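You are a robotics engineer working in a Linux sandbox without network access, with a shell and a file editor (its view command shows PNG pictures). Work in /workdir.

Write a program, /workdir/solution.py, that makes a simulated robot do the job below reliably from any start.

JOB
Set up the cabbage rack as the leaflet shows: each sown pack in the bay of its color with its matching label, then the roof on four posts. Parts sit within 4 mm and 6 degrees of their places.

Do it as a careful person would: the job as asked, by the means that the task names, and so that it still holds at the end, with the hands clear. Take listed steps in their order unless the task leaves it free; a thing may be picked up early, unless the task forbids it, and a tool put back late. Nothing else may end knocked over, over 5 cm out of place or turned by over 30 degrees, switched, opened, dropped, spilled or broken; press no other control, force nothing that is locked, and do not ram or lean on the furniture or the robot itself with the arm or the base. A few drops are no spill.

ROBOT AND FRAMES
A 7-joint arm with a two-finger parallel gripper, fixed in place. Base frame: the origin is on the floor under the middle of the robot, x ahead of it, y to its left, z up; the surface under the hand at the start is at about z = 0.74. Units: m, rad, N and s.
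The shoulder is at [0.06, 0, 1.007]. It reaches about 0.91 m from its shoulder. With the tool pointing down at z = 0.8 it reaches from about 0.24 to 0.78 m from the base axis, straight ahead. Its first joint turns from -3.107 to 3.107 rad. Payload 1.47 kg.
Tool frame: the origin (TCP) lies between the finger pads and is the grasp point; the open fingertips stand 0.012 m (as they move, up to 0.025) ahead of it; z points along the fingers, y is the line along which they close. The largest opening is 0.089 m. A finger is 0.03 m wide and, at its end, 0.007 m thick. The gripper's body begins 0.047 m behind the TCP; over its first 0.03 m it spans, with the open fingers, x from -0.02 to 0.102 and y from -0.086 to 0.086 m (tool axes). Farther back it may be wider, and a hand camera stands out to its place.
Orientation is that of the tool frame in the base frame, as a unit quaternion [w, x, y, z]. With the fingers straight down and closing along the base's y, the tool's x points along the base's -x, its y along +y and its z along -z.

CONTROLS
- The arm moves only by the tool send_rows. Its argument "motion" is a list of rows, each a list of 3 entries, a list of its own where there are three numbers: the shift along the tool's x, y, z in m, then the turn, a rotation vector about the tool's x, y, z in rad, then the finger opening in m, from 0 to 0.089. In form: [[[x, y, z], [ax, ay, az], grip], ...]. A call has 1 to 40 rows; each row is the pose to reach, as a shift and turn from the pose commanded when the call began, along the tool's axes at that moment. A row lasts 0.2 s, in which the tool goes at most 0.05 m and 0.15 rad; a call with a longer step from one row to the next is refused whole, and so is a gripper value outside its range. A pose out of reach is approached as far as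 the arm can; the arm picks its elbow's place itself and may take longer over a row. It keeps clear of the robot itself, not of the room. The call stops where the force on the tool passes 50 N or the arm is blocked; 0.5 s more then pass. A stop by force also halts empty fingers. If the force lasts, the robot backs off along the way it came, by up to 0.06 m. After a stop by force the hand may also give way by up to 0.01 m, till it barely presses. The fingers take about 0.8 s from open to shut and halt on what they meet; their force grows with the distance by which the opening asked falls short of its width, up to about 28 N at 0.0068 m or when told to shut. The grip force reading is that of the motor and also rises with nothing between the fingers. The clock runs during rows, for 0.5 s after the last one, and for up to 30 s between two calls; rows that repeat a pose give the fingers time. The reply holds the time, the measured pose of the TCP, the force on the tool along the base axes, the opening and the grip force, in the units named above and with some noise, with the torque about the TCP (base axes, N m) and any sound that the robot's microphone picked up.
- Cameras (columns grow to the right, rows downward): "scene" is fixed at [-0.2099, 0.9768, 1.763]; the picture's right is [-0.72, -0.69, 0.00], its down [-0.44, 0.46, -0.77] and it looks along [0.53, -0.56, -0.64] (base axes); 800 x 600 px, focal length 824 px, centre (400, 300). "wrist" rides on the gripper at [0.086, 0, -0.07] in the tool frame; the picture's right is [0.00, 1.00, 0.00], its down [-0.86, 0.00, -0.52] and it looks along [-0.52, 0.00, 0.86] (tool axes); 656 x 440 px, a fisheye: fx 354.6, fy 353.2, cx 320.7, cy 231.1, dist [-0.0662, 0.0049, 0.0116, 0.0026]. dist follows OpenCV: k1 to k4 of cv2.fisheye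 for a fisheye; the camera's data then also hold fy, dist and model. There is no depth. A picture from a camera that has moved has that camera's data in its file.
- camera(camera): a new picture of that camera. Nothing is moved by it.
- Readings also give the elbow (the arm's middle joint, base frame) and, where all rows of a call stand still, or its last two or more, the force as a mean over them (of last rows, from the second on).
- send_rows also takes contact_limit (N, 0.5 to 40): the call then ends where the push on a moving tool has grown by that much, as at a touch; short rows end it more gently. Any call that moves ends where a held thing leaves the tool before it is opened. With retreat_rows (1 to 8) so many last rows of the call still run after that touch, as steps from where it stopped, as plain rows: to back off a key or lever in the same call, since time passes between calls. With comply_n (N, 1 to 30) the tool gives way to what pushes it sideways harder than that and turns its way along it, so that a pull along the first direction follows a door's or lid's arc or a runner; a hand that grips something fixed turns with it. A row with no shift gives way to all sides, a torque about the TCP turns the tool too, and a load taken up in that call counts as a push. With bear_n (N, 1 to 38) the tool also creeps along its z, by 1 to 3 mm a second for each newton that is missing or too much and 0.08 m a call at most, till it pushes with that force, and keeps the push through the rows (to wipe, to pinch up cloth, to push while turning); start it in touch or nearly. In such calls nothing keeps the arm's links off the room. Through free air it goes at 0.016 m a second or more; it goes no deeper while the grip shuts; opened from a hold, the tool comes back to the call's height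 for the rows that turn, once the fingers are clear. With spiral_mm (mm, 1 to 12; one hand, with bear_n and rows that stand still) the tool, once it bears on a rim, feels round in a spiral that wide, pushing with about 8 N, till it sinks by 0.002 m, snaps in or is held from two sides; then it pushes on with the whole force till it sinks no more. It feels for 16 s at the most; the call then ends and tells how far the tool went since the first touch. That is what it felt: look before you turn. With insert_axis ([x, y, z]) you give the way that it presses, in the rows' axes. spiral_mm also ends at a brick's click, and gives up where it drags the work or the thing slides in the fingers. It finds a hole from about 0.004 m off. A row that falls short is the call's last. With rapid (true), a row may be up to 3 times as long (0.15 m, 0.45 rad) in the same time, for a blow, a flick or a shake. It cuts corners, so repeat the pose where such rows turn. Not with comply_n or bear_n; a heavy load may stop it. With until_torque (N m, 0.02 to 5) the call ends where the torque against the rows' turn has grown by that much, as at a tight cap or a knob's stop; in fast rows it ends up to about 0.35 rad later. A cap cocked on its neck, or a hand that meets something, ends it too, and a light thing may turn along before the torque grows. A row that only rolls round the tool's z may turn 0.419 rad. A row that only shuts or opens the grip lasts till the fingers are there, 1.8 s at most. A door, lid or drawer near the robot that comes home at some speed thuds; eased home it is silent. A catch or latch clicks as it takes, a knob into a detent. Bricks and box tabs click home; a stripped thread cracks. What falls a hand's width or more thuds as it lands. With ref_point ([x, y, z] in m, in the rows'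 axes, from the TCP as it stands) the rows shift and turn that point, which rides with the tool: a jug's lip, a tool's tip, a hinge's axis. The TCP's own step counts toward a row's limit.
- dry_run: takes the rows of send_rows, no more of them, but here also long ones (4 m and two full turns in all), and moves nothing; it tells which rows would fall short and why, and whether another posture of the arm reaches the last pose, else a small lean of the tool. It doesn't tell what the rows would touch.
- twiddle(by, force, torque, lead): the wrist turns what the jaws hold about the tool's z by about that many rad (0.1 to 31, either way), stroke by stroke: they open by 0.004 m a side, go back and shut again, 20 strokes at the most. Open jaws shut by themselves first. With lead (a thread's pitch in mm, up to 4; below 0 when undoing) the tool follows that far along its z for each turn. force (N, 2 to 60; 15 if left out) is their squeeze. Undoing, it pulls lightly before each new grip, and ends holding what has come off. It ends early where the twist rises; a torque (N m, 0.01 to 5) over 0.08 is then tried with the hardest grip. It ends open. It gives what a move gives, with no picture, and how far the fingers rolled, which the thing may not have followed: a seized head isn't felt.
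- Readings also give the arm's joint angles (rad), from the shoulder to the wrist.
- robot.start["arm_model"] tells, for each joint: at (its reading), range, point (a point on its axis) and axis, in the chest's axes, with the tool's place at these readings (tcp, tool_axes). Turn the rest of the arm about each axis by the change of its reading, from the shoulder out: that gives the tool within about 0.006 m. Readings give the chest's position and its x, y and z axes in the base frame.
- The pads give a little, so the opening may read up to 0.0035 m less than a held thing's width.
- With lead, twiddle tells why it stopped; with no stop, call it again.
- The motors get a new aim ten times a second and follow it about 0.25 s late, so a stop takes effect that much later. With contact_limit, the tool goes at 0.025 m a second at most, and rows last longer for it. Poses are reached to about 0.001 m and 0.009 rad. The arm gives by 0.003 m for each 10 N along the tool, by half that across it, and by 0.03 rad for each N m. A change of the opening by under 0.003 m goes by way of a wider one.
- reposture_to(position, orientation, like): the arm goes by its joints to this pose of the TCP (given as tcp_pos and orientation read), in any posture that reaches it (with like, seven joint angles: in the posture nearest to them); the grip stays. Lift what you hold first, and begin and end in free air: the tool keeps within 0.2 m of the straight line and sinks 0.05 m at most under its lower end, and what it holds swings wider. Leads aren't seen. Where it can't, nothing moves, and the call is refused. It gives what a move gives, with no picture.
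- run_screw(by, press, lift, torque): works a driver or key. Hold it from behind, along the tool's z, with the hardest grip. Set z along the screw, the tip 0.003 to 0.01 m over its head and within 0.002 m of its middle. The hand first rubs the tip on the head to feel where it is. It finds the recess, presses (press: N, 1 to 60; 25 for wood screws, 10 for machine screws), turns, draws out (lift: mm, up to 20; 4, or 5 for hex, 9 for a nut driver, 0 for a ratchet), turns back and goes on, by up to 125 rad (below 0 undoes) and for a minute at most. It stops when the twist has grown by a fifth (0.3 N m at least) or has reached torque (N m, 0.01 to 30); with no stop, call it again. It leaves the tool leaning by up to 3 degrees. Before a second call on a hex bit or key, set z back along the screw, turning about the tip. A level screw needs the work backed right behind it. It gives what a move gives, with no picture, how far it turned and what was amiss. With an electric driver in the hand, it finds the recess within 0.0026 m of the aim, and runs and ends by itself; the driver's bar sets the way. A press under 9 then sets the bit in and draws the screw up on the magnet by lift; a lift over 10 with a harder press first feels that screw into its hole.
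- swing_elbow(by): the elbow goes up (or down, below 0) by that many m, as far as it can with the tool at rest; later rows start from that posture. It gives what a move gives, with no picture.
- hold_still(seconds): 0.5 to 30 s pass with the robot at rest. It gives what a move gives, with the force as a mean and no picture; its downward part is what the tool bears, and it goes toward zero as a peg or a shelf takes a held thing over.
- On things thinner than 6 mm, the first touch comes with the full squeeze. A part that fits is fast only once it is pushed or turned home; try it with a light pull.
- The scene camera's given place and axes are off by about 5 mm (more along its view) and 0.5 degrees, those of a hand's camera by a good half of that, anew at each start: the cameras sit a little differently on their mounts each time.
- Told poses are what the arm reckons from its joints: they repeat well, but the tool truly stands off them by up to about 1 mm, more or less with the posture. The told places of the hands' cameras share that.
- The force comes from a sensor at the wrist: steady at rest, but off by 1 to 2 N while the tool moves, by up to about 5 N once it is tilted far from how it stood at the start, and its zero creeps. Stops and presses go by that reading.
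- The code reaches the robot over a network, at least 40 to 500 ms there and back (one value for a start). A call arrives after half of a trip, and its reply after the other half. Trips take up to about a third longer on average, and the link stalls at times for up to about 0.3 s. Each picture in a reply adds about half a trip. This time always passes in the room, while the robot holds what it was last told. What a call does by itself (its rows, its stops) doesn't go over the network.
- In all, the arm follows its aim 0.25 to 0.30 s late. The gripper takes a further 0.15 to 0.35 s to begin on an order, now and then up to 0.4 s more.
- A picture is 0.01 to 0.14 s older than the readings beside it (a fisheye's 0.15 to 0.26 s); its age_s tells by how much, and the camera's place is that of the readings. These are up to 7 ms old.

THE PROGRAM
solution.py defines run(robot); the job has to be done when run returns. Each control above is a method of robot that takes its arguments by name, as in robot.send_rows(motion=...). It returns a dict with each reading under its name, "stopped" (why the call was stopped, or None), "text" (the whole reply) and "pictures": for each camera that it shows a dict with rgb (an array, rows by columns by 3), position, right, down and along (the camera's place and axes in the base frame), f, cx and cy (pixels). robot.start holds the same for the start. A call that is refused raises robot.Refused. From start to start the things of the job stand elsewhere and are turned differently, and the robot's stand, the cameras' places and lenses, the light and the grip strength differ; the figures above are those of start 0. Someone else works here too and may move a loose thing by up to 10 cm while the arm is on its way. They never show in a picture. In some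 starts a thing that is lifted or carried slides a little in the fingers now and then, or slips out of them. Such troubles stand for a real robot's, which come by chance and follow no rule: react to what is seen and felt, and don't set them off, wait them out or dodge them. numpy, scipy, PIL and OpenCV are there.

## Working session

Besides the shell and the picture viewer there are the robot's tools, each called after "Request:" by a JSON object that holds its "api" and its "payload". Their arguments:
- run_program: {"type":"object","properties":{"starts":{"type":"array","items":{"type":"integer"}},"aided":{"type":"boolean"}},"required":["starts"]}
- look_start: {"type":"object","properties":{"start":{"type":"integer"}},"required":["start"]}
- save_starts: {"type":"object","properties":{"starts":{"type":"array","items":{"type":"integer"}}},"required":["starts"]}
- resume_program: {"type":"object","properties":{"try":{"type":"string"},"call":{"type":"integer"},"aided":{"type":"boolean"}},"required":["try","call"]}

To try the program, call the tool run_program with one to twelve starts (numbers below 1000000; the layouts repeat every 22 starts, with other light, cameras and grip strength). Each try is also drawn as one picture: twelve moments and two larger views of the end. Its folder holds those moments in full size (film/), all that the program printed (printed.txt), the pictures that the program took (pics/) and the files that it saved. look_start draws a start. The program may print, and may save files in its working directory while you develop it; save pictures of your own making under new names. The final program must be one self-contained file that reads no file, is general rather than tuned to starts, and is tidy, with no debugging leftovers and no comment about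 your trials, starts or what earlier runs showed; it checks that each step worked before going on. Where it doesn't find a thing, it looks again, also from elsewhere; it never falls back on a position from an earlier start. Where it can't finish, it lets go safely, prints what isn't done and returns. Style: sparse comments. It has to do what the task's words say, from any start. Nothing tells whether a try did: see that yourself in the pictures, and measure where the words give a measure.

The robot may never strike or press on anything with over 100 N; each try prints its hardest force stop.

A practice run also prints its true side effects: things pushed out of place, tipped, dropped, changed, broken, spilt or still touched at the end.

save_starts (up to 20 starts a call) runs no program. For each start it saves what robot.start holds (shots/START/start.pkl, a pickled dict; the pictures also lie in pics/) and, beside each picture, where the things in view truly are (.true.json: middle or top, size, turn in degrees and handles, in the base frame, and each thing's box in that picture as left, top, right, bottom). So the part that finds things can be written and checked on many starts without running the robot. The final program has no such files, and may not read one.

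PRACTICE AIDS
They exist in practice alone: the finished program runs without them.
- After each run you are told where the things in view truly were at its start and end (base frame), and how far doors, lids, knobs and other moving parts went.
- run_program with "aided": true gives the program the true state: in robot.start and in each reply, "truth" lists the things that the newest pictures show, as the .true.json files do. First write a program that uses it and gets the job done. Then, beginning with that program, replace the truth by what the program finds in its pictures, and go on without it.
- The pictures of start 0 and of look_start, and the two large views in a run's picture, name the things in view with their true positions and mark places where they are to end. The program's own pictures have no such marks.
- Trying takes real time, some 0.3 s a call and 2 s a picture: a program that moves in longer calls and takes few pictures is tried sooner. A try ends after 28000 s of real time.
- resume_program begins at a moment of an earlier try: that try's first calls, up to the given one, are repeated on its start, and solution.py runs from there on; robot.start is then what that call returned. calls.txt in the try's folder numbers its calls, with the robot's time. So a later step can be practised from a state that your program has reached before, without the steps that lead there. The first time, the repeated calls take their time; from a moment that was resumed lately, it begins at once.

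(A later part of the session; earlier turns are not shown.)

```bash
cd /workdir && cat src/p1z_skin.py && cat src/p2_arm.py
```

```text
# ---------------------------------------------------------------- parts in any pose

RANDOM = np.random.default_rng(0)


def facets_of(what):
    """A part's faces, each as four corners that go round anticlockwise as seen from outside."""
    def ring(hx, hy, z, y=0.0):
        return np.array([(-hx, y - hy, z), (hx, y - hy, z), (hx, y + hy, z), (-hx, y + hy, z)])

    def walls(low, high):
        return [np.array([low[k - 1], low[k], high[k], high[k - 1]]) for k in range(len(low))]

    def solid(low, high):
        return walls(low, high) + [high, low[::-1]]

    hx, hy, h = np.array(SIZES[what]) * (0.5, 0.5, 1)
    if what == 'pack':
        cells = [solid(ring(hx - PACK_TAPER, hx - PACK_TAPER, 0, y), ring(hx, hx, h, y)) for y in CELL_PITCH * np.arange(-1, 2)]
        return [cell[k] for cell in cells for k in (0, 2, 4, 5)] + [cells[0][1], cells[2][3]]
    if what == 'label':
        return walls(ring(0.004, hy, 0), ring(hx, hy, 0.012)) + solid(ring(hx, hy, 0.012), ring(hx, hy, h))[:5]
    if what == 'post':
        return walls(circle(hx, 0, 12), circle(hx, POST_SHAFT, 12)) + walls(circle(0.005, POST_SHAFT, 6), circle(0.004, h, 6))
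    return solid(ring(hx, hy, 0), ring(hx, hy, h)) + solid(ring(BAR_SIZE[0] / 2, hy, h), ring(BAR_SIZE[0] / 2, hy, BAR_SIZE[2]))[:5]


def painted(name, points, areas):
    """Which points of a part are of which material; the first is the one that it is best known by."""
    x, y, z = points.T
    top, colour = unit(areas)[:, 2] > 0.9, colour_of(name)
    if kind(name) == 'pack':
        soil = top & (abs(x) < 0.0185) & (abs(y - CELL_PITCH * np.round(y / CELL_PITCH)) < 0.0185)
        slot = soil & (abs(y - SLOT_Y) < 0.0062)
        return {colour: ~soil | slot, 'soil': soil & ~slot}
    if kind(name) == 'label':
        patch = (abs(x) < 0.009) & (z > 0.041) & (z < 0.093)
        return {colour: ~patch, colour + ' patch': patch}
    if kind(name) == 'post':
        return {'post': z > -1}
    panel = top & (abs(x) < 0.135) & (abs(y) < 0.057) & (z < 0.02)
    return {'panel': panel & (abs(x) > 0.01), 'timber': ~panel}


class Skin:
    """Points spread over a part, to judge many poses at once; a pose is here the place of `pivot` and a rotation."""

    def __init__(self, name, count, pivot):
        facets = facets_of(kind(name))
        sizes = np.array([np.linalg.norm(np.cross(c - a, d - b)) for a, b, c, d in facets])
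        points, areas = [], []
        for (a, b, c, d), n in zip(facets, np.ceil(count * sizes / sizes.sum()).astype(int)):
            u, v = (np.arange(n)[:, None] + 0.5) / n, (np.arange(n)[:, None] + len(points)) * 0.618034 % 1
            if np.linalg.norm(b - a) < np.linalg.norm(d - a):
                u, v = v, u
            warp = a - b + c - d
            points.append(a + u * (b - a) + v * (d - a) + u * v * warp)
            areas.append(np.cross(b - a + v * warp, d - a + u * warp) / n)
        points, areas = np.vstack(points), np.vstack(areas)
        self.pivot, self.corners = pivot, np.unique(np.vstack(facets), axis=0) - pivot
        self.patches = [(material, points[rows] - pivot, areas[rows]) for material, rows in painted(name, points, areas).items()]

    def pose(self, p, R):
        return Pose(p - R @ self.pivot, R)

    def start(self, *poses):
        return np.array([pose(self.pivot) for pose in poses]), np.array([pose.R for pose in poses])

    def lowest(self, p, R):
        return p[:, 2] + (R[:, 2] @ self.corners.T).min(axis=1)

    def judge(self, views, p, R):
        """For each pose, in pixels: the evidence for it, the most that there could be, and that with nothing in the way."""
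        sums = np.zeros((3, len(p)))
        for view, (material, points, areas) in itertools.product(views, self.patches):
            eye = np.einsum('nc,ncd->nd', view.camera.p - p, R)
            facing = eye @ areas.T - (points * areas).sum(axis=1)
            n, k = np.nonzero(facing > 0)
            at = (p[:, None] + points @ R.transpose(0, 2, 1))[n, k]
            distance, uv = np.linalg.norm(at - view.camera.p, axis=1), view.project(at)
            pixels = facing[n, k] * view.focal[0] ** 2 / distance ** 3
            depth, worth = sample(view.expected, uv).T
            seen = pixels * sample(view.clear, uv) * (distance < depth + 0.012)
            shown = sample(view.material(material), uv) - EVEN
            for row, values in zip(sums, (seen * np.minimum(shown, shown * worth), seen * worth * (1 - EVEN), pixels * (1 - EVEN))):
                row += np.bincount(n, values, len(p))
        return sums

    def likeness(self, views, pose):
        """Near 1 if the pictures show the part there, below 0 if they show that it is not."""
        evidence, most, whole = self.judge(views, *self.start(pose))[:, 0]
        return evidence / max(most, 0.15 * whole, 1.0)


def climb(merit, p, R, spread, rounds, axes=np.eye(3), brood=24):
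    """Improves each of some poses by ever smaller random steps along and about the given axes; gives them best first."""
    best = merit(p, R)
    for k in range(rounds):
        size = (len(p) * brood, 6)
        steps = RANDOM.normal(size=size) * spread * (RANDOM.random(size) < 0.6) * 0.15 ** (k / rounds + 0.5 * RANDOM.random((size[0], 1)))
        tried_p = np.repeat(p, brood, axis=0) + steps[:, :3] @ axes.T
        tried_R = Rotation.from_rotvec(steps[:, 3:] @ axes.T).as_matrix() @ np.repeat(R, brood, axis=0)
        merits = merit(tried_p, tried_R)
        rows = merits.reshape(-1, brood).argmax(axis=1) + brood * np.arange(len(p))
        better = merits[rows] > best
        p[better], R[better], best[better] = tried_p[rows][better], tried_R[rows][better], merits[rows][better]
    order = np.argsort(-best)
    return p[order], R[order], best[order]


ANY_WAY, LEVEL_WAY = np.array([1, 1, 1, 25, 25, 25]), np.array([1, 1, 0, 0, 0, 20])


def find_anyhow(name, views, centre, within):
    """The pose, lying or leaning as it may, in which the pictures best show a part near `centre`."""
    coarse, fine = Skin(name, 160, centre_of(name)), Skin(name, 900, centre_of(name))
    places = RANDOM.uniform(-1, 1, (60000, 3)) * (within, within, 0.05) + (*centre[:2], TABLE + 0.05)
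    marks = [sample(v.material(coarse.patches[0][0]) * v.clear * v.expected[..., 1], v.project(places)) for v in views]
    places = places[RANDOM.choice(len(places), 9000, p=(weights := np.mean(marks, axis=0, dtype=float) ** 3 + 1e-9) / weights.sum())]
    rests = np.array([turn_between(up, UP) for group in RESTS[kind(name)] for up in group])
    R = Rotation.from_rotvec(np.outer(RANDOM.uniform(-np.pi, np.pi, 9000), UP)).as_matrix() @ RANDOM.choice(rests, 9000)
    R[6000:] = Rotation.from_quat(RANDOM.normal(size=(3000, 4))).as_matrix()
    p = places - np.einsum('ncd,nd->nc', R, RANDOM.choice(coarse.patches[0][1], 9000))
    p[:, 2] += np.where(np.arange(9000) < 3000, 1, coarse.lowest(p, R) < TABLE) * (TABLE - coarse.lowest(p, R))

    def merit(skin):
        def of(p, R):
            evidence, _, whole = skin.judge(views, p, R)
            height = skin.lowest(p, R) - TABLE
            return evidence - whole * np.maximum(0.3 * height, -20 * height - 0.03)
        return of

    best = np.argsort(-merit(coarse)(p, R))[:40]
    p, R, _ = climb(merit(coarse), p[best], R[best], 0.015 * ANY_WAY, 12)
    flipped = [R[:2] @ turn(np.pi * axis) for axis in np.eye(3)]
    p, R, merits = climb(merit(fine), np.vstack([p[:4]] + 3 * [p[:2]]), np.vstack([R[:4]] + flipped), 0.006 * ANY_WAY, 10)
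    p, R, merits = climb(merit(fine), p[:2], R[:2], 0.003 * ANY_WAY, 20)
    pose = fine.pose(p[0], R[0])
    flat = laid(name, pose, max(sum(RESTS[kind(name)], []), key=lambda up: up @ pose.R[2]))
    for start, way in ((on_bench(name, flat), LEVEL_WAY), (flat, LEVEL_WAY + np.eye(6)[2])):
        p, R, level = climb(merit(fine), *fine.start(start, start), 0.004 * way, 12)
        if level[0] > merits[0] - 0.04 * abs(merits[0]):
            pose = fine.pose(p[0], R[0])
            break
    return pose, fine.likeness(views, pose)


def find_leaflet(view, rack):
    """The leaflet's pose behind the rack, by its foot and its sides being lighter than what is beside them."""
    sides = [lattice((-LEAFLET_WIDTH / 2, LEAFLET_WIDTH / 2), *(k * LEAFLET_SLOPE[1:])) for k in span(0.03, 0.4, 0.04)]
    rim = np.vstack([lattice(span(-0.2, 0.2, 0.02), 0, 0), *sides])
    inward = np.where(rim[:, 2:] > 0, -np.sign(rim[:, :1]) * X, unit(LEAFLET_SLOPE))

    def merit(p, R):
        light = [sample(view.value, view.project(p[:, None] + (rim + by * inward) @ R.transpose(0, 2, 1))) + 0.01
                 for by in (0.004, 0.008, -0.005, -0.012)]
        return np.clip(np.log(np.minimum(*light[:2]) / np.maximum(*light[2:])), -0.05, 0.15).mean(axis=1)

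    p = rack(RANDOM.uniform((-0.25, 0.08, 0), (0.25, 0.3, 0), (15000, 3)))
    R = Rotation.from_rotvec(np.outer(rack.yaw + RANDOM.uniform(-0.4, 0.4, len(p)), UP)).as_matrix()
    best = np.argsort(-merit(p, R))[:40]
    p, R, _ = climb(merit, p[best], R[best], np.array([0.08, 0.01, 0, 0, 0, 0.04]), 20, rack.R)
    return Pose(p[0], R[0])


def find_near(name, views, pose, spread, axes=np.eye(3), pivot=None):
    """The pose near a given one in which the pictures best show a part."""
    skin = Skin(name, 900, centre_of(name) if pivot is None else pivot)
    p0, R0 = skin.start(pose)
    scale = 0.004 * skin.judge(views, p0, R0)[1, 0]

    def merit(p, R):
        strays = np.c_[(p - p0) @ axes, Rotation.from_matrix(R @ R0[0].T).as_rotvec() @ axes] / (spread + 1e-3 * spread.max())
        return skin.judge(views, p, R)[0] - scale * (strays ** 2).sum(axis=1)

    p, R, _ = climb(merit, *skin.start(*6 * [pose]), 1.5 * spread, 8, axes)
    p, R, _ = climb(merit, p[:2], R[:2], 0.4 * spread, 14, axes)
    pose = skin.pose(p[0], R[0])
    return pose, skin.likeness(views, pose)



def label_end(view, name, pose, grip):
    """How far beyond its expected end a label reaches that is seen edge on and held at the point `grip`."""
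    eye, normal = view.camera.p, pose.R[:, 1]
    outward = unit(np.cross(pose.p - eye, normal))
    outward *= np.sign((pose.p - grip) @ outward)
    end = max(pose(np.vstack(facets_of('label'))), key=lambda corner: unit(corner - eye) @ outward)
    ticks = span(-0.025, 0.025, 0.0005)
    uv = view.project(end + ticks[:, None, None] * outward + span(-0.006, 0.006, 0.0005)[:, None] * normal)
    shown, clear = sample(view.material(colour_of(name)), uv), sample(view.clear, uv).min(axis=1)
    return ticks[np.argmax(np.cumsum((shown[:, 6:-6].max(axis=1) - 0.3) * (1 - shown[:, [0, -1]].max(axis=1)) * clear))]
# ---------------------------------------------------------------- the arm

FLIP = np.diag([1.0, -1.0, -1.0])
SHOULDER = np.array([0.06, 0.0, 1.007])
UPPER_ARM, FOREARM, FOREARM_KINK, HAND_LENGTH, WRIST_OFFSET = 0.298, 0.351, 0.222, 0.247, 0.076
FOREARM_RADIUS = 0.06
CAMERA_AT = np.array([0.086, 0.0, -0.07])
OPEN = 0.089


class Setback(Exception):
    """A step did not work out."""


def tool(heading, lean=0.0, roll=0.0):
    """Tool axes: fingers down and the camera's side toward `heading`, then the fingers leant that way."""
    return turn(heading * UP) @ turn([roll, -lean, 0]) @ FLIP


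def tool_angles(R):
    heading = np.arctan2(R[1, 0] + R[0, 1], R[0, 0] - R[1, 1])
    roll, lean, _ = turn_vector(turn(-heading * UP) @ R @ FLIP)
    return np.array([heading, -lean, roll])


def azimuth(point):
    return heading_of(point - SHOULDER)


def radius(point):
    return np.hypot(*(point - SHOULDER)[:2])


def wrist_of(pose):
    return pose.p - HAND_LENGTH * pose.R[:, 2]


def spare_reach(pose):
    """By how much a pose lies within the arm's reach, toward its outer or its inner limit."""
    v = wrist_of(pose) - SHOULDER
    along = v @ pose.R[:, 2]
    across = np.sqrt(max(v @ v - along ** 2, 0))
    return min(UPPER_ARM + FOREARM - np.hypot(across - WRIST_OFFSET, along), np.hypot(v[0], v[1]) - 0.2)


def forearm(pose):
    """About where the elbow is and the forearm ends, and how far the hand is bent in from its line."""
    z, outward = pose.R[:, 2], heading_vector(azimuth(wrist_of(pose)))
    end = wrist_of(pose) - WRIST_OFFSET * unit(outward - z * (outward @ z))
    far = np.linalg.norm(end - SHOULDER)
    slope = np.arcsin((end[2] - SHOULDER[2]) / far) - np.arccos(min(1, (far ** 2 + FOREARM ** 2 - UPPER_ARM ** 2) / (2 * far * FOREARM)))
    return end - FOREARM * (np.cos(slope) * outward + np.sin(slope) * UP), end, slope - FOREARM_KINK - np.arctan2(z[2], z @ outward)


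def wrist_twist(pose):
    """About how far the last joint is from the middle of its range."""
    return wrap(tool_angles(pose.R)[0] - azimuth(wrist_of(pose)))


def comfortable(pose, twist=2.95):
    return spare_reach(pose) > 0.006 and abs(wrist_twist(pose)) < twist and forearm(pose)[2] > -1.0


def within_reach(pose, spare=0.01):
    for _ in range(40):
        if spare_reach(pose) >= spare:
            break
        outward = heading_vector(azimuth(wrist_of(pose)))
        pose = pose.shifted((0.01 if radius(wrist_of(pose)) < 0.3 else -0.01) * outward)
    return pose


def box_distance(pose, boxes, points):
    """The least distance, up to 0.03 m and below 0 inside, of points from some boxes in a frame."""
    local = np.float32(pose.R.T) @ points.T - np.float32(pose.p @ pose.R)[:, None]
    low, high = np.float32(boxes).transpose(1, 0, 2)[..., None]
    local = local[:, ((local > low.min(axis=0) - 0.03) & (local < high.max(axis=0) + 0.03)).all(axis=0)].copy()
    beyond = np.maximum(low - local, local - high)
    return float((np.sqrt((np.maximum(beyond, 0) ** 2).sum(axis=1)) + np.minimum(beyond.max(axis=1), 0)).min(initial=0.03))


def line_distance(points, start, end):
    along = np.clip((points - start) @ (end - start) / np.sum((end - start) ** 2), 0, 1)
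    return np.linalg.norm(points - start - np.outer(along, end - start), axis=1).min(initial=1.0)


def clearance(pose, gap, obstacles):
    """The least distance of the hand and the forearm from the bench and the obstacles, up to 0.03 m."""
    boxes = hand_boxes(gap)
    middle, half = boxes.mean(axis=1), (boxes[:, 1] - boxes[:, 0]) / 2
    elbow, end, _ = forearm(pose)
    least = min((pose(middle)[:, 2] - half @ np.abs(pose.R[2])).min() - TABLE, end[2] - FOREARM_RADIUS - TABLE)
    high = obstacles[obstacles[:, 2] > min(end[2], elbow[2]) - FOREARM_RADIUS - 0.03]
    return min(least, box_distance(pose, boxes[:8], obstacles), box_distance(pose, boxes[8:], obstacles), line_distance(high, elbow, end) - FOREARM_RADIUS)


def load_clearance(name, pose, obstacles):
    """The same for a carried part, with some room under it in case that it slides."""
    box = corners_of(SIZES[kind(name)]) - np.outer((0.012, 0), UP)
    return min(box_distance(pose, box[None], obstacles), pose(box_corners(box))[:, 2].min() - TABLE)


def hidden_by_arm(pose, point, eye):
    """How far the arm, with the hand at a pose, comes into the line of sight from an eye to a point."""
    sight = np.linspace(point, eye, 50)
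    joints = [SHOULDER, *forearm(pose)[:2], wrist_of(pose), pose([0, 0, -0.1])]
    return max(width - line_distance(sight, a, b) for a, b, width in zip(joints, joints[1:], (0.16, 0.16, 0.09, 0.07)))


class Arm:
    def __init__(self, robot):
        self.robot, self.grip = robot, OPEN
        self.read(robot.start)

    def read(self, reply, aim=None):
        w, x, y, z = reply['orientation']
        self.pose = Pose(reply['tcp_pos'], Rotation.from_quat([x, y, z, w]).as_matrix())
        self.gap, self.joints = reply['finger_gap'], np.array(reply['joint angles'])
        self.force = np.array(reply['ft_force'])
        # Rows count from the commanded pose, which is not told; it is followed here and drawn toward the readings.
        if aim is None or aim.distance(self.pose) > 0.003 or aim.angle(self.pose) > 0.025:
            self.aim = self.pose
        else:
            self.aim = Pose(aim.p + 0.3 * (self.pose.p - aim.p), aim.R @ turn(0.3 * turn_vector(aim.R.T @ self.pose.R)))

    def follow(self, poses, **options):
        """Runs through the poses, one a row; tells whether it got to the end without a stop."""
        for first in range(0, len(poses), 40):
            part = poses[first:first + 40]
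            steps = [self.aim.inverse() @ pose for pose in part]
            rows = [[step.p.tolist(), turn_vector(step.R).tolist(), float(self.grip)] for step in steps]
            reply = self.robot.send_rows(motion=rows, **options)
            self.read(reply, None if reply['stopped'] else part[-1])
            if reply['stopped'] or self.pose.distance(part[-1]) > 0.006 or self.pose.angle(part[-1]) > 0.04:
                'as much as was asked' in str(reply['stopped']) or note('   STOP', reply['stopped'], self.pose.p, part[-1].p, self.force, self.gap, self.joints)  # DEV
                return False
        return True

    def route(self, goals, step=0.035, swing=0.12):
        """Rows through the goals, in arcs about the shoulder, with the hand turning the way that the last joint allows."""
        poses, here = [], self.aim
        twist = -self.joints[6] + wrap(wrist_twist(here) + self.joints[6])
        for goal in goals:
            before, after = (np.r_[radius(pose.p), pose.p[2], azimuth(pose.p), tool_angles(pose.R)] for pose in (here, goal))
            change = np.r_[after[:2] - before[:2], wrap(after[2:] - before[2:])]
            twist += change[3] - wrap(azimuth(wrist_of(goal)) - azimuth(wrist_of(here)))
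            if abs(twist) > np.pi + 0.3 or (abs(twist) > np.pi and abs(change[3]) > 0.6):
                change[3] += wrap(twist) - twist
                twist = wrap(twist)
            length = np.linalg.norm([*change[:2], change[2] * max(before[0], after[0])])
            count = int(np.ceil(max(length / step, np.abs(change[3:]).sum() / swing, 1e-6)))
            for r, z, side, *angles in before + np.outer(np.arange(1, count + 1) / count, change):
                poses.append(Pose([*(SHOULDER + r * heading_vector(side))[:2], z], tool(*angles)))
            here = goal
        return poses

    def move(self, *goals, step=0.035):
        poses = self.route(goals, step)
        if not self.follow(poses + 2 * poses[-1:]):
            raise Setback('the arm was stopped on its way')

    def shift(self, by, step=0.02):
        self.move(self.aim.shifted(by), step=step)

    def feel(self, by, limit, step=0.005):
        """Shifts slowly and stops at a touch; tells whether it touched."""
        return not self.follow(self.route([self.aim.shifted(by)], step), contact_limit=limit)

        if opening != self.grip:
            self.grip = opening
            self.follow(3 * [self.aim])

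    def settle(self):
        self.read(self.robot.hold_still(seconds=0.5), self.aim)

    def square_elbow(self):
        """Brings the elbow back over the line from the shoulder to the hand; for free air only."""
        x, y, z, w = Rotation.from_matrix(self.aim.R).as_quat()
        like = [float(azimuth(self.aim.p)), 0.0, 0.0, 1.7, 0.0, 1.4, float(-wrist_twist(self.aim))]
        self.read(self.robot.reposture_to(position=self.aim.p.tolist(), orientation=[w, x, y, z], like=like))
        note('   reposture', self.joints)  # DEV
```

```bash
cd /workdir && cat src/p3_job.py && cat src/p3z_plan.py
```

```text
# ---------------------------------------------------------------- the bench

Hold = collections.namedtuple('Hold', 'name pose grip')
NOTHING = np.zeros((0, 3))


class Bench:
    """What is known of the things on the bench, and the looks and moves that keep clear of them."""

    def __init__(self, robot):
        self.robot, self.arm = robot, Arm(robot)
        self.grey, self.fix, self.ground = None, np.zeros(6), None
        self.at, self.bays, self.lost, self.fallen, self.held = {}, {}, {}, set(), None
        self.on = {name: (block, Pose([x, 0, BLOCK_FLOOR]))
                   for block, names, seats in (('post block', POSTS, POST_SEATS), ('label block', LABELS, LABEL_SEATS))
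                   for name, x in zip(names, seats)}

    def riders(self, name):
        direct = [rider for rider, (carrier, _) in self.on.items() if carrier == name]
        return direct + [further for rider in direct for further in self.riders(rider)]

    def place(self, name, pose):
        """Notes a thing's pose, and with it that of all that it carries."""
        self.at[name] = pose
        if name in self.on:
            self.on[name] = self.on[name][0], self.at[self.on[name][0]].inverse() @ pose
        for rider, (carrier, where) in list(self.on.items()):
            if carrier == name:
                self.place(rider, pose @ where)

    def forget(self, name):
        self.on.pop(name, None)
        self.fallen.discard(name)
        return self.at.pop(name)

    def holes(self):
        """Which post stands in which hole of the rack."""
        return {post: np.hypot(*(HOLES - self.on[post][1].p[:2]).T).argmin() for post in self.riders('rack') if post in POSTS}

    def model(self, name):
        riders = self.riders(name)
        if name == 'post block':
            return post_block_model([POSTS.index(post) for post in riders])
        if name == 'label block':
            return label_block_model()
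        if name == 'rack':
            packs = [pack for pack in PACKS if pack in riders]
            model = rack_model([self.bays[pack] for pack in packs], self.holes().values())
            for pack in packs:
                model.include(pack_model(colour_of(pack)), self.on[pack][1], 0.25)
        else:
            model = roof_model() if name == 'roof' else pack_model(colour_of(name))
        if name in ['rack'] + self.riders('rack') and name != 'roof':
            model.solids = [(self.at[name].inverse() @ self.at[rider], SIZES[kind(rider)]) for rider in self.riders('rack')]
        return model

    def obstacles(self, without=None):
        shapes = [pose(SHAPES[kind(name)]) for name, pose in self.at.items() if name != without]
        return np.asfortranarray(np.vstack([NOTHING] + shapes), np.float32)

    def room(self, pose, obstacles):
        least = clearance(pose, self.arm.gap, obstacles)
        return min(least, load_clearance(self.held.name, pose @ self.held.pose, obstacles)) if self.held else least

    @property
    def load(self):
        return self.arm.pose @ self.held.pose

    def travel(self, goal):
        """Takes the hand and its load to a pose by the lowest way that is clear."""
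        arm, obstacles = self.arm, self.obstacles()
        start = arm.aim
        ends = [self.room(pose, obstacles) for pose in (start, goal)]
        high, best = max(start.p[2], goal.p[2]), None
        for height, inward in [(None, 0)] + [(high + up, inward) for up in (0, 0.03, 0.06, 0.1, 0.15, 0.22) for inward in (0, 0.08)]:
            goals = [goal]
            if height is not None:
                over = [within_reach(pose.shifted((height - pose.p[2]) * UP), min(0.01, spare_reach(pose))) for pose in (start, goal)]
                drawn = [within_reach(pose.shifted(-inward * heading_vector(azimuth(pose.p)))) for pose in over]
                goals = [over[0], *(drawn if inward else []), over[1], goal]
            poses = arm.route(goals, 0.015, 0.12)
            merit = min(spare_reach(pose) for pose in poses) - min(0.004, spare_reach(start), spare_reach(goal)) + 1e-4
            for pose in poses:
                if best is not None and merit < best[0]:
                    break
                wanted = min(0.012, *[end - 0.001 + 0.15 * np.hypot(*(pose.p - at.p)[:2]) for end, at in zip(ends, (start, goal))])
                merit = min(merit, self.room(pose, obstacles) - wanted)
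            if best is None or merit > best[0]:
                best = merit, goals
            if merit >= 0:
                break
        if best[0] < 0: note('   tight way', best[0], ends, goal.p)  # DEV
        if best[0] < -0.008 or ends[1] < 0.001:
            raise Setback('no clear way')
        arm.move(*best[1])

    def go_up(self):
        side = azimuth(self.arm.aim.p)
        self.travel(Pose(SHOULDER + 0.5 * heading_vector(side) + 0.12 * UP, tool(side)))

    def limber_up(self):
        if (abs(self.arm.joints[2]) > 0.8 or abs(self.arm.joints[4]) > 1.5) and not self.held:
            self.go_up()
            self.arm.square_elbow()

    def look(self):
        picture = self.robot.camera(camera='wrist')['pictures']['wrist']
        return View(picture, self.grey, self.fix, self.arm.pose, self.arm.gap)

    def without_load(self, view):
        if self.held:
            view.cover(self.load(SHAPES[kind(self.held.name)]))
        return view

    def look_at(self, point, height, back=0.0, heading=None):
        """A picture of a point from about `height` above it and `back` before it, or as near to that as can be."""
        heading = azimuth(point) if heading is None else heading
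        obstacles, options = self.obstacles(), []
        for further, higher, off in itertools.product((0, 0.04, 0.08, 0.14, 0.2, -0.04, -0.08, -0.12), (0, 0.04, 0.1), (0, -10, -20, 10)):
            eye = point + (height + higher) * UP - (back + further) * heading_vector(heading)
            R = tool(heading, np.arctan2(back + further, height + higher) + (24 + off) * DEG)
            options.append((abs(further) + higher + 0.002 * abs(off), Pose(eye - R @ CAMERA_AT, R)))
        for _, pose in sorted(options, key=lambda option: option[0]):
            if spare_reach(pose) > 0.015 and comfortable(pose) and self.room(pose, obstacles) > 0.02:
                self.travel(pose)
                return self.without_load(self.look())
        raise Setback('no place to look from')

    def taken(self, name):
        others = ['rack', 'roof'] + (['post block', 'label block'] if 'block' in name else [])
        return [(self.at[other], SIZES[other]) for other in others if other in self.at and other != name and other not in self.on]

    def spot(self, name, view, centre, within):
        """Searches a picture for a thing that stands on the bench; gives the best pose and a score, over 1 if sure."""
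        model = self.model(name)
        pose, score = search(view, model, centre, within, taken=self.taken(name))
        pose, quality = fit([view], model, pose)
        sure = score > 0.5 and quality > 0.5 and agreement(view, model, pose) > 0.72
        return self.facing(name, pose), sure + 0.6 * score + 0.3 * quality

    def facing(self, name, pose):
        """Of the two ways that a two-sided thing can be read, the one known before, else that of the rack."""
        like = self.at.get(name, self.at.get('rack'))
        if name in PACKS or name == 'rack' or like is None or pose.R[:, 0] @ like.R[:, 0] >= 0:
            return pose
        return pose @ Pose(np.zeros(3), turn(np.pi * UP))

    def measure(self, name, view):
        """Updates a thing's pose from a picture, also if it has been moved; tells whether it was seen."""
        model, known = self.model(name), self.at[name]
        near, _ = search(view, model, known.p, 0.03, known.yaw + np.arange(-12, 13, 3) * DEG)
        fits = [fit([view], model, start) for start in (known, near)]
        scores = [(quality, agreement(view, model, pose)) for pose, quality in fits]
        best = int(sum(scores[1]) > sum(scores[0]) + 0.03)
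        pose, (quality, score) = fits[best][0], scores[best]
        note('   measure', name, best, quality, score, (pose.p - known.p) * 1000, wrap(pose.yaw - known.yaw) / DEG, off_truth(name, pose))  # DEV
        if quality < 0.55 or score < 0.72 or pose.distance(known) > 0.006:
            pose, score = self.spot(name, view, known.p, 0.16)
            note('   searched', name, score, (pose.p - known.p) * 1000)  # DEV
            if score < 1:
                return False
        self.place(name, pose)
        return True

    def glance(self, view, but=None):
        """Measures anew all that stands loose and is well in sight."""
        for name in STANDING:
            if name in self.at and name != but and name not in self.on and name not in self.fallen:
                top = self.at[name](outline(*np.array(SIZES[kind(name)][:2]) / 2, SIZES[kind(name)][2], 0.02))
                if view.sees(top).all() and np.linalg.norm(top - view.camera.p, axis=1).max() < 0.45:
                    self.measure(name, view)

    def sweeps(self):
        middle = azimuth(self.at['rack'].p if 'rack' in self.at else self.arm.pose.p)
        return [(middle + side * DEG, 0.42) for side in (0, 38, -34, 20, -20, 60, -55, 85, -80) if abs(middle + side * DEG) < 1.7]

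    def look_out(self, heading, out):
        """A picture from high up, and the place on the bench that it is aimed at."""
        self.travel(Pose(SHOULDER + out * heading_vector(heading) + 0.1 * UP, tool(heading, 40 * DEG)))
        return self.without_load(self.look()), SHOULDER + (out + 0.13) * heading_vector(heading)

    def survey(self, names):
        """Sweeps the bench from above till the named things are found; gives the picture that shows each best."""
        found = {name: (0.0, None, None) for name in names}
        sweeps, followed = self.sweeps(), set()
        for count in range(len(sweeps) + len(names)):
            doubtful = [name for name in names if found[name][0] < (1.65 if count < 5 else 1)]
            hints = [name for name in doubtful if name not in followed and count >= 3]
            if hints:
                followed.add(hints[0])
                heading, out = azimuth(found[hints[0]][1].p), np.clip(radius(found[hints[0]][1].p) - 0.15, 0.42, 0.66)
            elif doubtful and sweeps:
                heading, out = sweeps.pop(0)
            else:
                break
            view, centre = self.look_out(heading, out)
            for name in names:
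                pose, score = self.spot(name, view, centre, 0.42)
                if score > found[name][0]:
                    found[name] = score, pose, view
                    if score > 1:
                        self.place(name, pose)
            note('survey', heading / DEG, out, *['%s %.2f' % (n[:3], f[0]) for n, f in found.items()])  # DEV
        missing = [name for name in names if found[name][0] < 1]
        if missing:
            raise Setback('not found: ' + ', '.join(missing))
        return {name: found[name][2] for name in names}

    def locate(self, name, height=0.26):
        """Looks at a thing from close by; if it is not there, from higher up and then all over the bench."""
        for rise in (0, 0.14, None):
            if rise is None:
                self.survey([name])
            view = self.look_at(self.at[name].p + 0.04 * UP, height + (rise or 0))
            if self.measure(name, view):
                return view
        raise Setback(name + ' not found')

    def for_finding(self, name, view):
        """The view, told of all else that is known to be in it."""
        things = []
        for other, pose in self.at.items():
            points = pose(SHAPES[kind(other)])
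            alike = other == 'leaflet' or (colour_of(other) == colour_of(name)) or (other in POSTS and name in POSTS)
            if alike and other in PACKS:
                soil = (abs(pose.local(points) - (0, -0.012, PACK_SIZE[2])) < (0.015, 0.044, 0.001)).all(axis=1)
                soil &= abs(abs(pose.local(points)[:, 1]) - CELL_PITCH / 2) > 0.005
                things += [(points[soil] + 0.001 * UP, 0.6), (points[~soil], 0)]
            else:
                things.append((points, 0 if alike else 0.6))
        if name in PACKS + LABELS:
            things.append((self.tag(self.bays[colour_of(name) + ' pack']) + 0.006 * UP, 0))
        view.expect(things)
        return view

    def on_ground(self, points, beyond=0.0):
        """Whether points lie over the part of the bench that things stood on at first."""
        return all(cv2.pointPolygonTest(self.ground, tuple(map(float, point[:2])), True) >= -beyond for point in points)

    def tag(self, bay):
        return self.at['rack'](lattice((bay - 2) * BAY_PITCH + span(-0.018, 0.018, 0.006), -0.068, RACK_SIZE[2]))

    def hunt(self, name):
        """Finds a part that has got away, however it lies: first near where it was last, then all over the bench."""
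        hint, height = np.r_[self.lost[name][:2], TABLE], 0.36 if name in POSTS + ['roof'] else 0.27
        self.arm.set_grip(OPEN)
        for sweep in [None] + self.sweeps()[:7]:
            view, centre = self.look_out(*sweep) if sweep else (self.look_at(hint, height + 0.08), hint)
            pose, likeness = find_anyhow(name, [self.for_finding(name, view)], centre, 0.36 if sweep else 0.25)
            note('   hunt', name, likeness, pose(centre_of(name)), pose.R[2], off_truth(name, pose))  # DEV
            if likeness < 0.25 or not self.on_ground([pose.p], 0.2):
                continue
            centre = np.r_[pose(centre_of(name))[:2], TABLE]
            aside = 0.09 * heading_vector(azimuth(centre) + np.pi / 2)
            views = [self.look_at(centre + k * aside, height, back, azimuth(centre)) for k, back in ((-1, -0.03), (0, 0.11), (1, -0.03))]
            for view in views:
                self.glance(view)
            pose, likeness = find_anyhow(name, [self.for_finding(name, view) for view in views], centre, 0.12)
            note('   hunted', name, likeness, pose(centre_of(name)), pose.R[2], off_truth(name, pose))  # DEV
            if likeness > 0.4:
                del self.lost[name]
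                self.at[name] = pose
                if not (name in STANDING and pose.tilt < 3 * DEG and pose.p[2] < TABLE + 0.004 and self.measure(name, views[0])):
                    self.fallen.add(name)
                return
        raise Setback('the %s is not to be found' % name)

    def get_to_know(self):
        """Finds everything, and the hand camera's true place on its mount."""
        arm = self.arm
        self.grey = bench_grey(self.robot.start['pictures']['wrist']['rgb'])
        first = View(self.robot.start['pictures']['wrist'], self.grey, self.fix, arm.pose, arm.gap)
        pose, score = self.spot('rack', first, arm.pose.p, 0.5)
        arm.move(within_reach(Pose([*arm.pose.p[:2], 1.1], arm.aim.R)))
        if score < 1:
            self.survey(['rack'])
        else:
            self.at['rack'] = pose
        views = self.survey(STANDING)
        rack = self.at['rack']
        view = self.look_at(rack([0, 0.04, 0.04]), 0.4)
        if not self.measure('rack', view):
            view = self.locate('rack', 0.4)
        self.at['leaflet'] = find_leaflet(view, self.at['rack'])
        self.calibrate(view)
        for name in STANDING[1:]:
            views[name].correct(self.fix)
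            pose, score = self.spot(name, views[name], self.at[name].p, 0.04)
            if score > 1:
                self.place(name, pose)
        self.ground = cv2.convexHull(np.vstack([self.at[name](SHAPES[kind(name)])[:, :2] for name in STANDING]).astype(np.float32))

    def calibrate(self, overview):
        rack, model, views = self.at['rack'], self.model('rack'), [overview]
        back = rack.yaw + np.pi / 2
        for heading, lean, height in ((90, 0, 0.25), (0, 0, 0.17), (-90, 0, 0.25), (0, 30, 0.17)):
            self.travel(within_reach(Pose(rack([0, -0.03, height]), tool(back + heading * DEG, lean * DEG)), 0.03))
            views.append(self.look())
        fix = self.fix.copy()
        pose, quality = fit(views, model, rack, reach=0.008, fix=fix)
        note('calibrated', fix * 1000, quality, off_truth('rack', pose))  # DEV
        if quality < 0.7:
            raise Setback('the pictures of the rack do not agree')
        self.fix, self.at['rack'] = fix, pose
        self.bays = match_colours([overview, views[-1]], [self.tag(bay) for bay in range(5)], PACKS)


def match_colours(views, places, names):
    """Which of the places, each a set of points, shows the colour of which part."""
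    shares = np.nan_to_num([[[view.share(colour_of(name), points) for points in places] for name in names] for view in views]).max(axis=0)
    rows = range(len(names))
    order = max(itertools.permutations(rows), key=lambda order: shares[rows, order].sum())
    note('   colours', order, shares[rows, order])  # DEV
    if shares[rows, order].min() < 0.06:
        raise Setback('the colours could not be told')
    return dict(zip(names, order))


# ---------------------------------------------------------------- grasps

# A grip: the lines along which the fingers may close, the width there, the opening asked for, and places for the pads.
Grip = collections.namedtuple('Grip', 'axes width squeeze points')
GRIPS = {'pack': [Grip((X, -X), 0.042, 0.0, lattice(0, (0, -0.02, 0.02, -0.034, 0.034, -0.046, 0.046), 0.045)),
                  Grip((UP, -UP), 0.058, 0.0, lattice(0, (-0.0205, 0.0205, -0.046, 0.046), 0.029))],
         'label': [Grip((Y, -Y), 0.002, 0.0, lattice(0, 0, (0.062, 0.075, 0.088))),
                   Grip((X, -X), 0.022, 0.019, lattice(0, 0, (0.08, 0.088, 0.07, 0.055, 0.04)))],
         'post': [Grip(circle(1, 0, 24), 0.016, 0.0, lattice(0, 0, (0.152, 0.166, 0.135, 0.115, 0.09, 0.06)))],
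         'roof': [Grip((X, -X), 0.02, 0.0, lattice(0, (0, -0.03, 0.03), 0.0265))]}

# A socket: how deep a part goes in, the turns that fit, where the part waits before it, and the touch that stops it.
Socket = collections.namedtuple('Socket', 'depth turns before touch')
SOCKETS = {'pack': Socket(0.03, (0,), 0.0, 5), 'label': Socket(0.036, (0, 180), 0.043, 3),
           'post': Socket(0.03, range(0, 360, 15), 0.022, 6), 'roof': Socket(0.021, (0, 180), 0.0, 6)}
Grasp = collections.namedtuple('Grasp', 'name hand grip width touch')
HOVER, LIFT, PAD, OVER_FLOOR = 0.026, 0.046, 0.012, 0.005


def backed(hand, by):
    return hand.shifted(-by * hand.R[:, 2])


def lean_of(R):
    return np.arctan2(R[2, 0], -R[2, 2])


def grasps(name, pose, up, seating):
    """Grasps on a part, best first, that leave the hand above it when its direction `up` is turned upward."""
    what, options = kind(name), []
    surface, righting = pose(SHAPES[what]), turn_between(pose.R @ up, UP)
    liked = 16 * DEG if what == 'post' else 0
    for grip in GRIPS[what]:
        slants = range(-42, 43, 6) if what == 'pack' and not seating else (0,)
        for y in (pose.R @ axis for axis in grip.axes if abs(axis @ up) < 0.6 and abs(pose.R[2] @ axis) < 0.75):
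            down = unit(y * y[2] - UP)
            steepest = np.array([np.cross(y, down), y, down]).T
            for lean, slant in itertools.product(range(-68, 69, 4), slants):
                R = steepest @ turn(lean * DEG * Y) @ turn(slant * DEG * X)
                later = righting @ R
                if max(R[2, 2], later[2, 2]) < -0.37:
                    twist = abs(wrap(heading_of(R[:, 0]) - azimuth(pose.p)))
                    cost = 0.15 * np.hypot(lean_of(R) - liked, lean_of(later) - liked) + 0.04 * twist + 0.3 * abs(y[2])
                    cost += 0.5 * max(0, -lean_of(later)) * (what == 'label' and pose.tilt > 1)
                    options += [(cost / DEG + abs(slant) + 1.5 * k, R, grip, point, slant) for k, point in enumerate(pose(grip.points))]
    for _, R, grip, point, slant in sorted(options, key=lambda option: option[0]):
        tip, width = fingertip(grip.width), grip.width
        hand = Pose(point - (tip - PAD) * R[:, 2], R)
        if spare_reach(hand) < -0.01:
            continue
        points = hand.local(surface)
        if slant:
            between = points[(abs(points[:, 0]) < 0.016) & (points[:, 2] < tip), 1]
            hand, width = hand.shifted((between.max() + between.min()) / 2 * R[:, 1]), np.ptp(between)
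        floor = surface[np.hypot(*(surface - point)[:, :2].T) < 0.03, 2].min()
        if seating and what == 'pack' and pose.tilt < 20 * DEG:
            floor += SOCKETS[what].depth - 0.002
        floor += 0.0095 * (what == 'roof')
        rise = floor + OVER_FLOOR - hand(lattice((-0.016, 0.016), 0, tip))[:, 2].min()
        if width < OPEN - 0.008:
            yield Grasp(name, hand.shifted(max(rise, 0) * UP), grip, width, rise > 0 and name in LABELS + POSTS)


def access(hand, width, obstacles, surface=NOTHING):
    """The room that there is to come to a grasp or to leave it, and the opening for that."""
    best = (-1.0, OPEN)
    for play in (0.024, 0.017, 0.011, 0.0055) if clearance(hand, width, obstacles) > 0.0015 else ():
        opening = min(OPEN, width + play)
        if play / 2 > best[0] and clearance(hand, opening, surface) > 0.001:
            rooms = [clearance(backed(hand, by), opening, obstacles) for by in (0, 0.02, 0.045, 0.075)]
            best = max(best, (min((opening - width) / 2, *rooms), opening))
    return best


def standoff(hand, surface):
    """How far back the hand is well clear of a part."""
    return next((by for by in np.arange(0.04, 0.11, 0.01) if clearance(backed(hand, by), 0.0, surface) > 0.018), 0.11)


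def resting(name, inhand, up, point, heading):
    """The pose in which a held part rests on the bench at a point, with the hand turned to a heading."""
    R = turn_between(up, UP)
    R = turn((heading - tool_angles(R @ inhand.R.T)[0]) * UP) @ R
    return on_bench(name, Pose(point - R @ centre_of(name), R))


def nearest_rests(ups, upward):
    return sorted((up for up in ups if up @ upward > -0.3), key=lambda up: -up @ upward)[:2]


class Planner(Bench):
    """Chooses how to take a part and where to bring it: stage 0 is its seat, the others are the groups of RESTS."""

    def __init__(self, robot):
        super().__init__(robot)
        self.failed = []

    def seat(self, name):
        """What carries a part in the end, and the part's pose there."""
        if name in LABELS:
            carrier, where = colour_of(name) + ' pack', [0, SLOT_Y, SLOT_FLOOR]
        elif name in PACKS:
            carrier, where = 'rack', [(self.bays[name] - 2) * BAY_PITCH, 0, RACK_FLOOR]
        elif name in POSTS:
            holes = self.holes()
            carrier, where = 'rack', [*HOLES[holes[name] if name in holes else min({0, 1, 2, 3} - set(holes.values()))], RACK_FLOOR]
        else:
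            carrier, where = 'rack', [0, 0, RACK_FLOOR + POST_SHAFT]
        return carrier, self.at[carrier] @ Pose(where)

    def way_in(self, name, inhand, width, obstacles, like):
        """The seat, turned to suit a hand that now has the pose `like`, if the hand can bring the part there."""
        socket, seat = SOCKETS[kind(name)], self.seat(name)[1]
        seats = [Pose(seat.p, seat.R @ turn(angle * DEG * UP)) for angle in socket.turns]
        options = [(wrist_twist(seat @ inhand.inverse()), seat) for seat in seats]
        now = wrist_twist(like)
        for _, seat in sorted(options, key=lambda option: abs(option[0]) + 0.5 * abs(option[0] - now))[:11]:
            hand = seat @ inhand.inverse()
            over = hand.shifted((socket.depth + HOVER) * UP)
            twist = np.pi if hand.R[:, 2] @ heading_vector(azimuth(hand.p)) > 0.55 else 2.3
            if (comfortable(hand, twist) and comfortable(over, twist) and clearance(over, width, obstacles) > 0.008
                    and access(hand, width, obstacles)[0] > 0):
                return seat

    def can_take(self, grasp, pose, obstacles, room):
        """The opening for a grasp, if the hand can get there and lift the part."""
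        hand = grasp.hand
        if (comfortable(hand) and comfortable(hand.shifted(LIFT * UP)) and comfortable(backed(hand, 0.07))
                and not any(hand.distance(other) < 0.012 and hand.angle(other) < 10 * DEG for other in self.failed)):
            left, opening = access(hand, grasp.width, obstacles, pose(SHAPES[kind(grasp.name)]))
            if left > room and clearance(hand.shifted(LIFT / 2 * UP), grasp.width, obstacles) > 0.001:
                return opening

    def plan(self, name, pose, stage, room, seconds=2.5):
        """The best grasp from which a part at that pose can be brought to a stage."""
        obstacles = self.obstacles(name)
        for up in nearest_rests(RESTS[kind(name)][stage - 1], pose.R[2]) if stage else [UP]:
            for grasp in timely(grasps(name, pose, up, stage == 0), seconds):
                inhand = grasp.hand.inverse() @ pose
                if not comfortable(grasp.hand) or clearance(grasp.hand, grasp.width, NOTHING) < room:
                    continue
                if stage:
                    hand = resting(name, inhand, up, SHOULDER + 0.55 * X, np.pi / 3) @ inhand.inverse()
                    if not comfortable(hand) or clearance(hand, grasp.width, NOTHING) < 0.004:
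                        continue
                if self.can_take(grasp, pose, obstacles, room) and (stage or self.way_in(name, inhand, grasp.width, obstacles, grasp.hand)):
                    return grasp

    def choose(self, names):
        """The grasp on one of the parts that brings it farthest."""
        for stage, room, name in itertools.product(range(len(RESTS[kind(names[0])]) + 1), (0.004, 0.002), names):
            grasp = self.plan(name, self.at[name], stage, room)
            if grasp:
                note('   plan', name, stage, room, self.at[name].local(grasp.hand.p) * 1000, tool_angles(grasp.hand.R) / DEG, grasp.width, grasp.touch)  # DEV
                return grasp

    def free_place(self):
        """Where to set the held part down, in a way that lets the next grasp bring it farther if there is one."""
        name, inhand, _ = self.held
        obstacles, here, shape = self.obstacles(), self.load.p, SHAPES[kind(name)][::7]
        around = cKDTree(obstacles[:, :2])
        points = [SHOULDER + r * heading_vector(side * DEG) for r in (0.4, 0.46, 0.52, 0.58, 0.64) for side in range(-80, 81, 5)]
        options = [(point, twist) for point in points if self.on_ground([point]) and around.query(point[:2])[0] > 0.035
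                   for twist in range(-165, 166, 15)]
        options.sort(key=lambda option: np.hypot(*(option[0] - here)[:2]) + 0.001 * abs(option[1]))
        for stage, ups in enumerate(RESTS[kind(name)] + [[self.load.R[2]]], 1):
            for up, (room, foresee) in itertools.product(nearest_rests(ups, -inhand.R[2])[:1], ((0.03, True), (0.012, True), (0.012, False))):
                misses = collections.Counter()
                for point, twist in timely(options, 12):
                    if misses[twist] > 1:
                        continue
                    place = resting(name, inhand, up, point, azimuth(point) + twist * DEG)
                    hand = (place @ inhand.inverse()).shifted(0.004 * UP)
                    if clearance(hand, self.arm.gap, NOTHING) < 0.002:
                        break
                    if (comfortable(hand) and comfortable(hand.shifted(HOVER * UP)) and around.query(place(shape)[:, :2])[0].min() > room
                            and self.on_ground(place(shape[::5])) and access(hand, self.arm.gap, obstacles)[0] > 0.002):
                        if not foresee or any(self.plan(name, place, earlier, 0.004, 0.6) for earlier in range(min(stage, len(RESTS[kind(name)])))):
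                            note('   free place', stage, room, foresee, twist, place.p)  # DEV
                            return place
                        misses[twist] += 1
        raise Setback('no free place for the ' + name)

    def plan_drag(self, name):
        """The hand's pose with shut fingers on top of a part, and a shift that draws the part into the open."""
        pose, obstacles = self.at[name], self.obstacles(name)
        surface = pose(SHAPES[kind(name)])
        walls = cKDTree(obstacles[obstacles[:, 2] > surface[:, 2].min() + 0.005, :2])

        def freedom(by):
            return np.minimum(walls.query((surface[::5] + by)[:, :2])[0], 0.04).mean()

        def merit(by):
            centre = pose(centre_of(name)) + by
            return freedom(by) + min(0, 5 * (freedom(by / 4) - freedom(0))) - 0.3 * max(0, abs(radius(centre) - 0.52) - 0.12)

        longest = pose.R[:, np.argmax(SIZES[kind(name)])]
        for by in sorted(circle(0.045, 0, 12), key=lambda by: -merit(by))[:3]:
            for lean, along, roll, twist in itertools.product((0, 20, 40), (0, 0.02, -0.02, 0.04, -0.04), (0, 15, -15), (0, 30, -30, 60, -60, 90, -90)):
                over = pose(centre_of(name)) + along * longest
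                point = np.r_[over[:2], surface[np.argsort(np.hypot(*(surface - over)[:, :2].T))[:12], 2].max()]
                R = tool(azimuth(point) + twist * DEG, lean * DEG, roll * DEG)
                hand = Pose(point - R @ (-0.014 * np.sign(lean), 0, fingertip(0)), R)
                way = [hand.shifted(shift + 0.006 * UP) for shift in (0.03 * UP, 0 * by, by / 2, by)]
                if (all(comfortable(at) and clearance(at, 0.0, obstacles) > 0.003 for at in way)
                        and not any(hand.distance(other) < 0.012 for other in self.failed)):
                    return hand, by
        raise Setback('the %s cannot be got at' % name)
```

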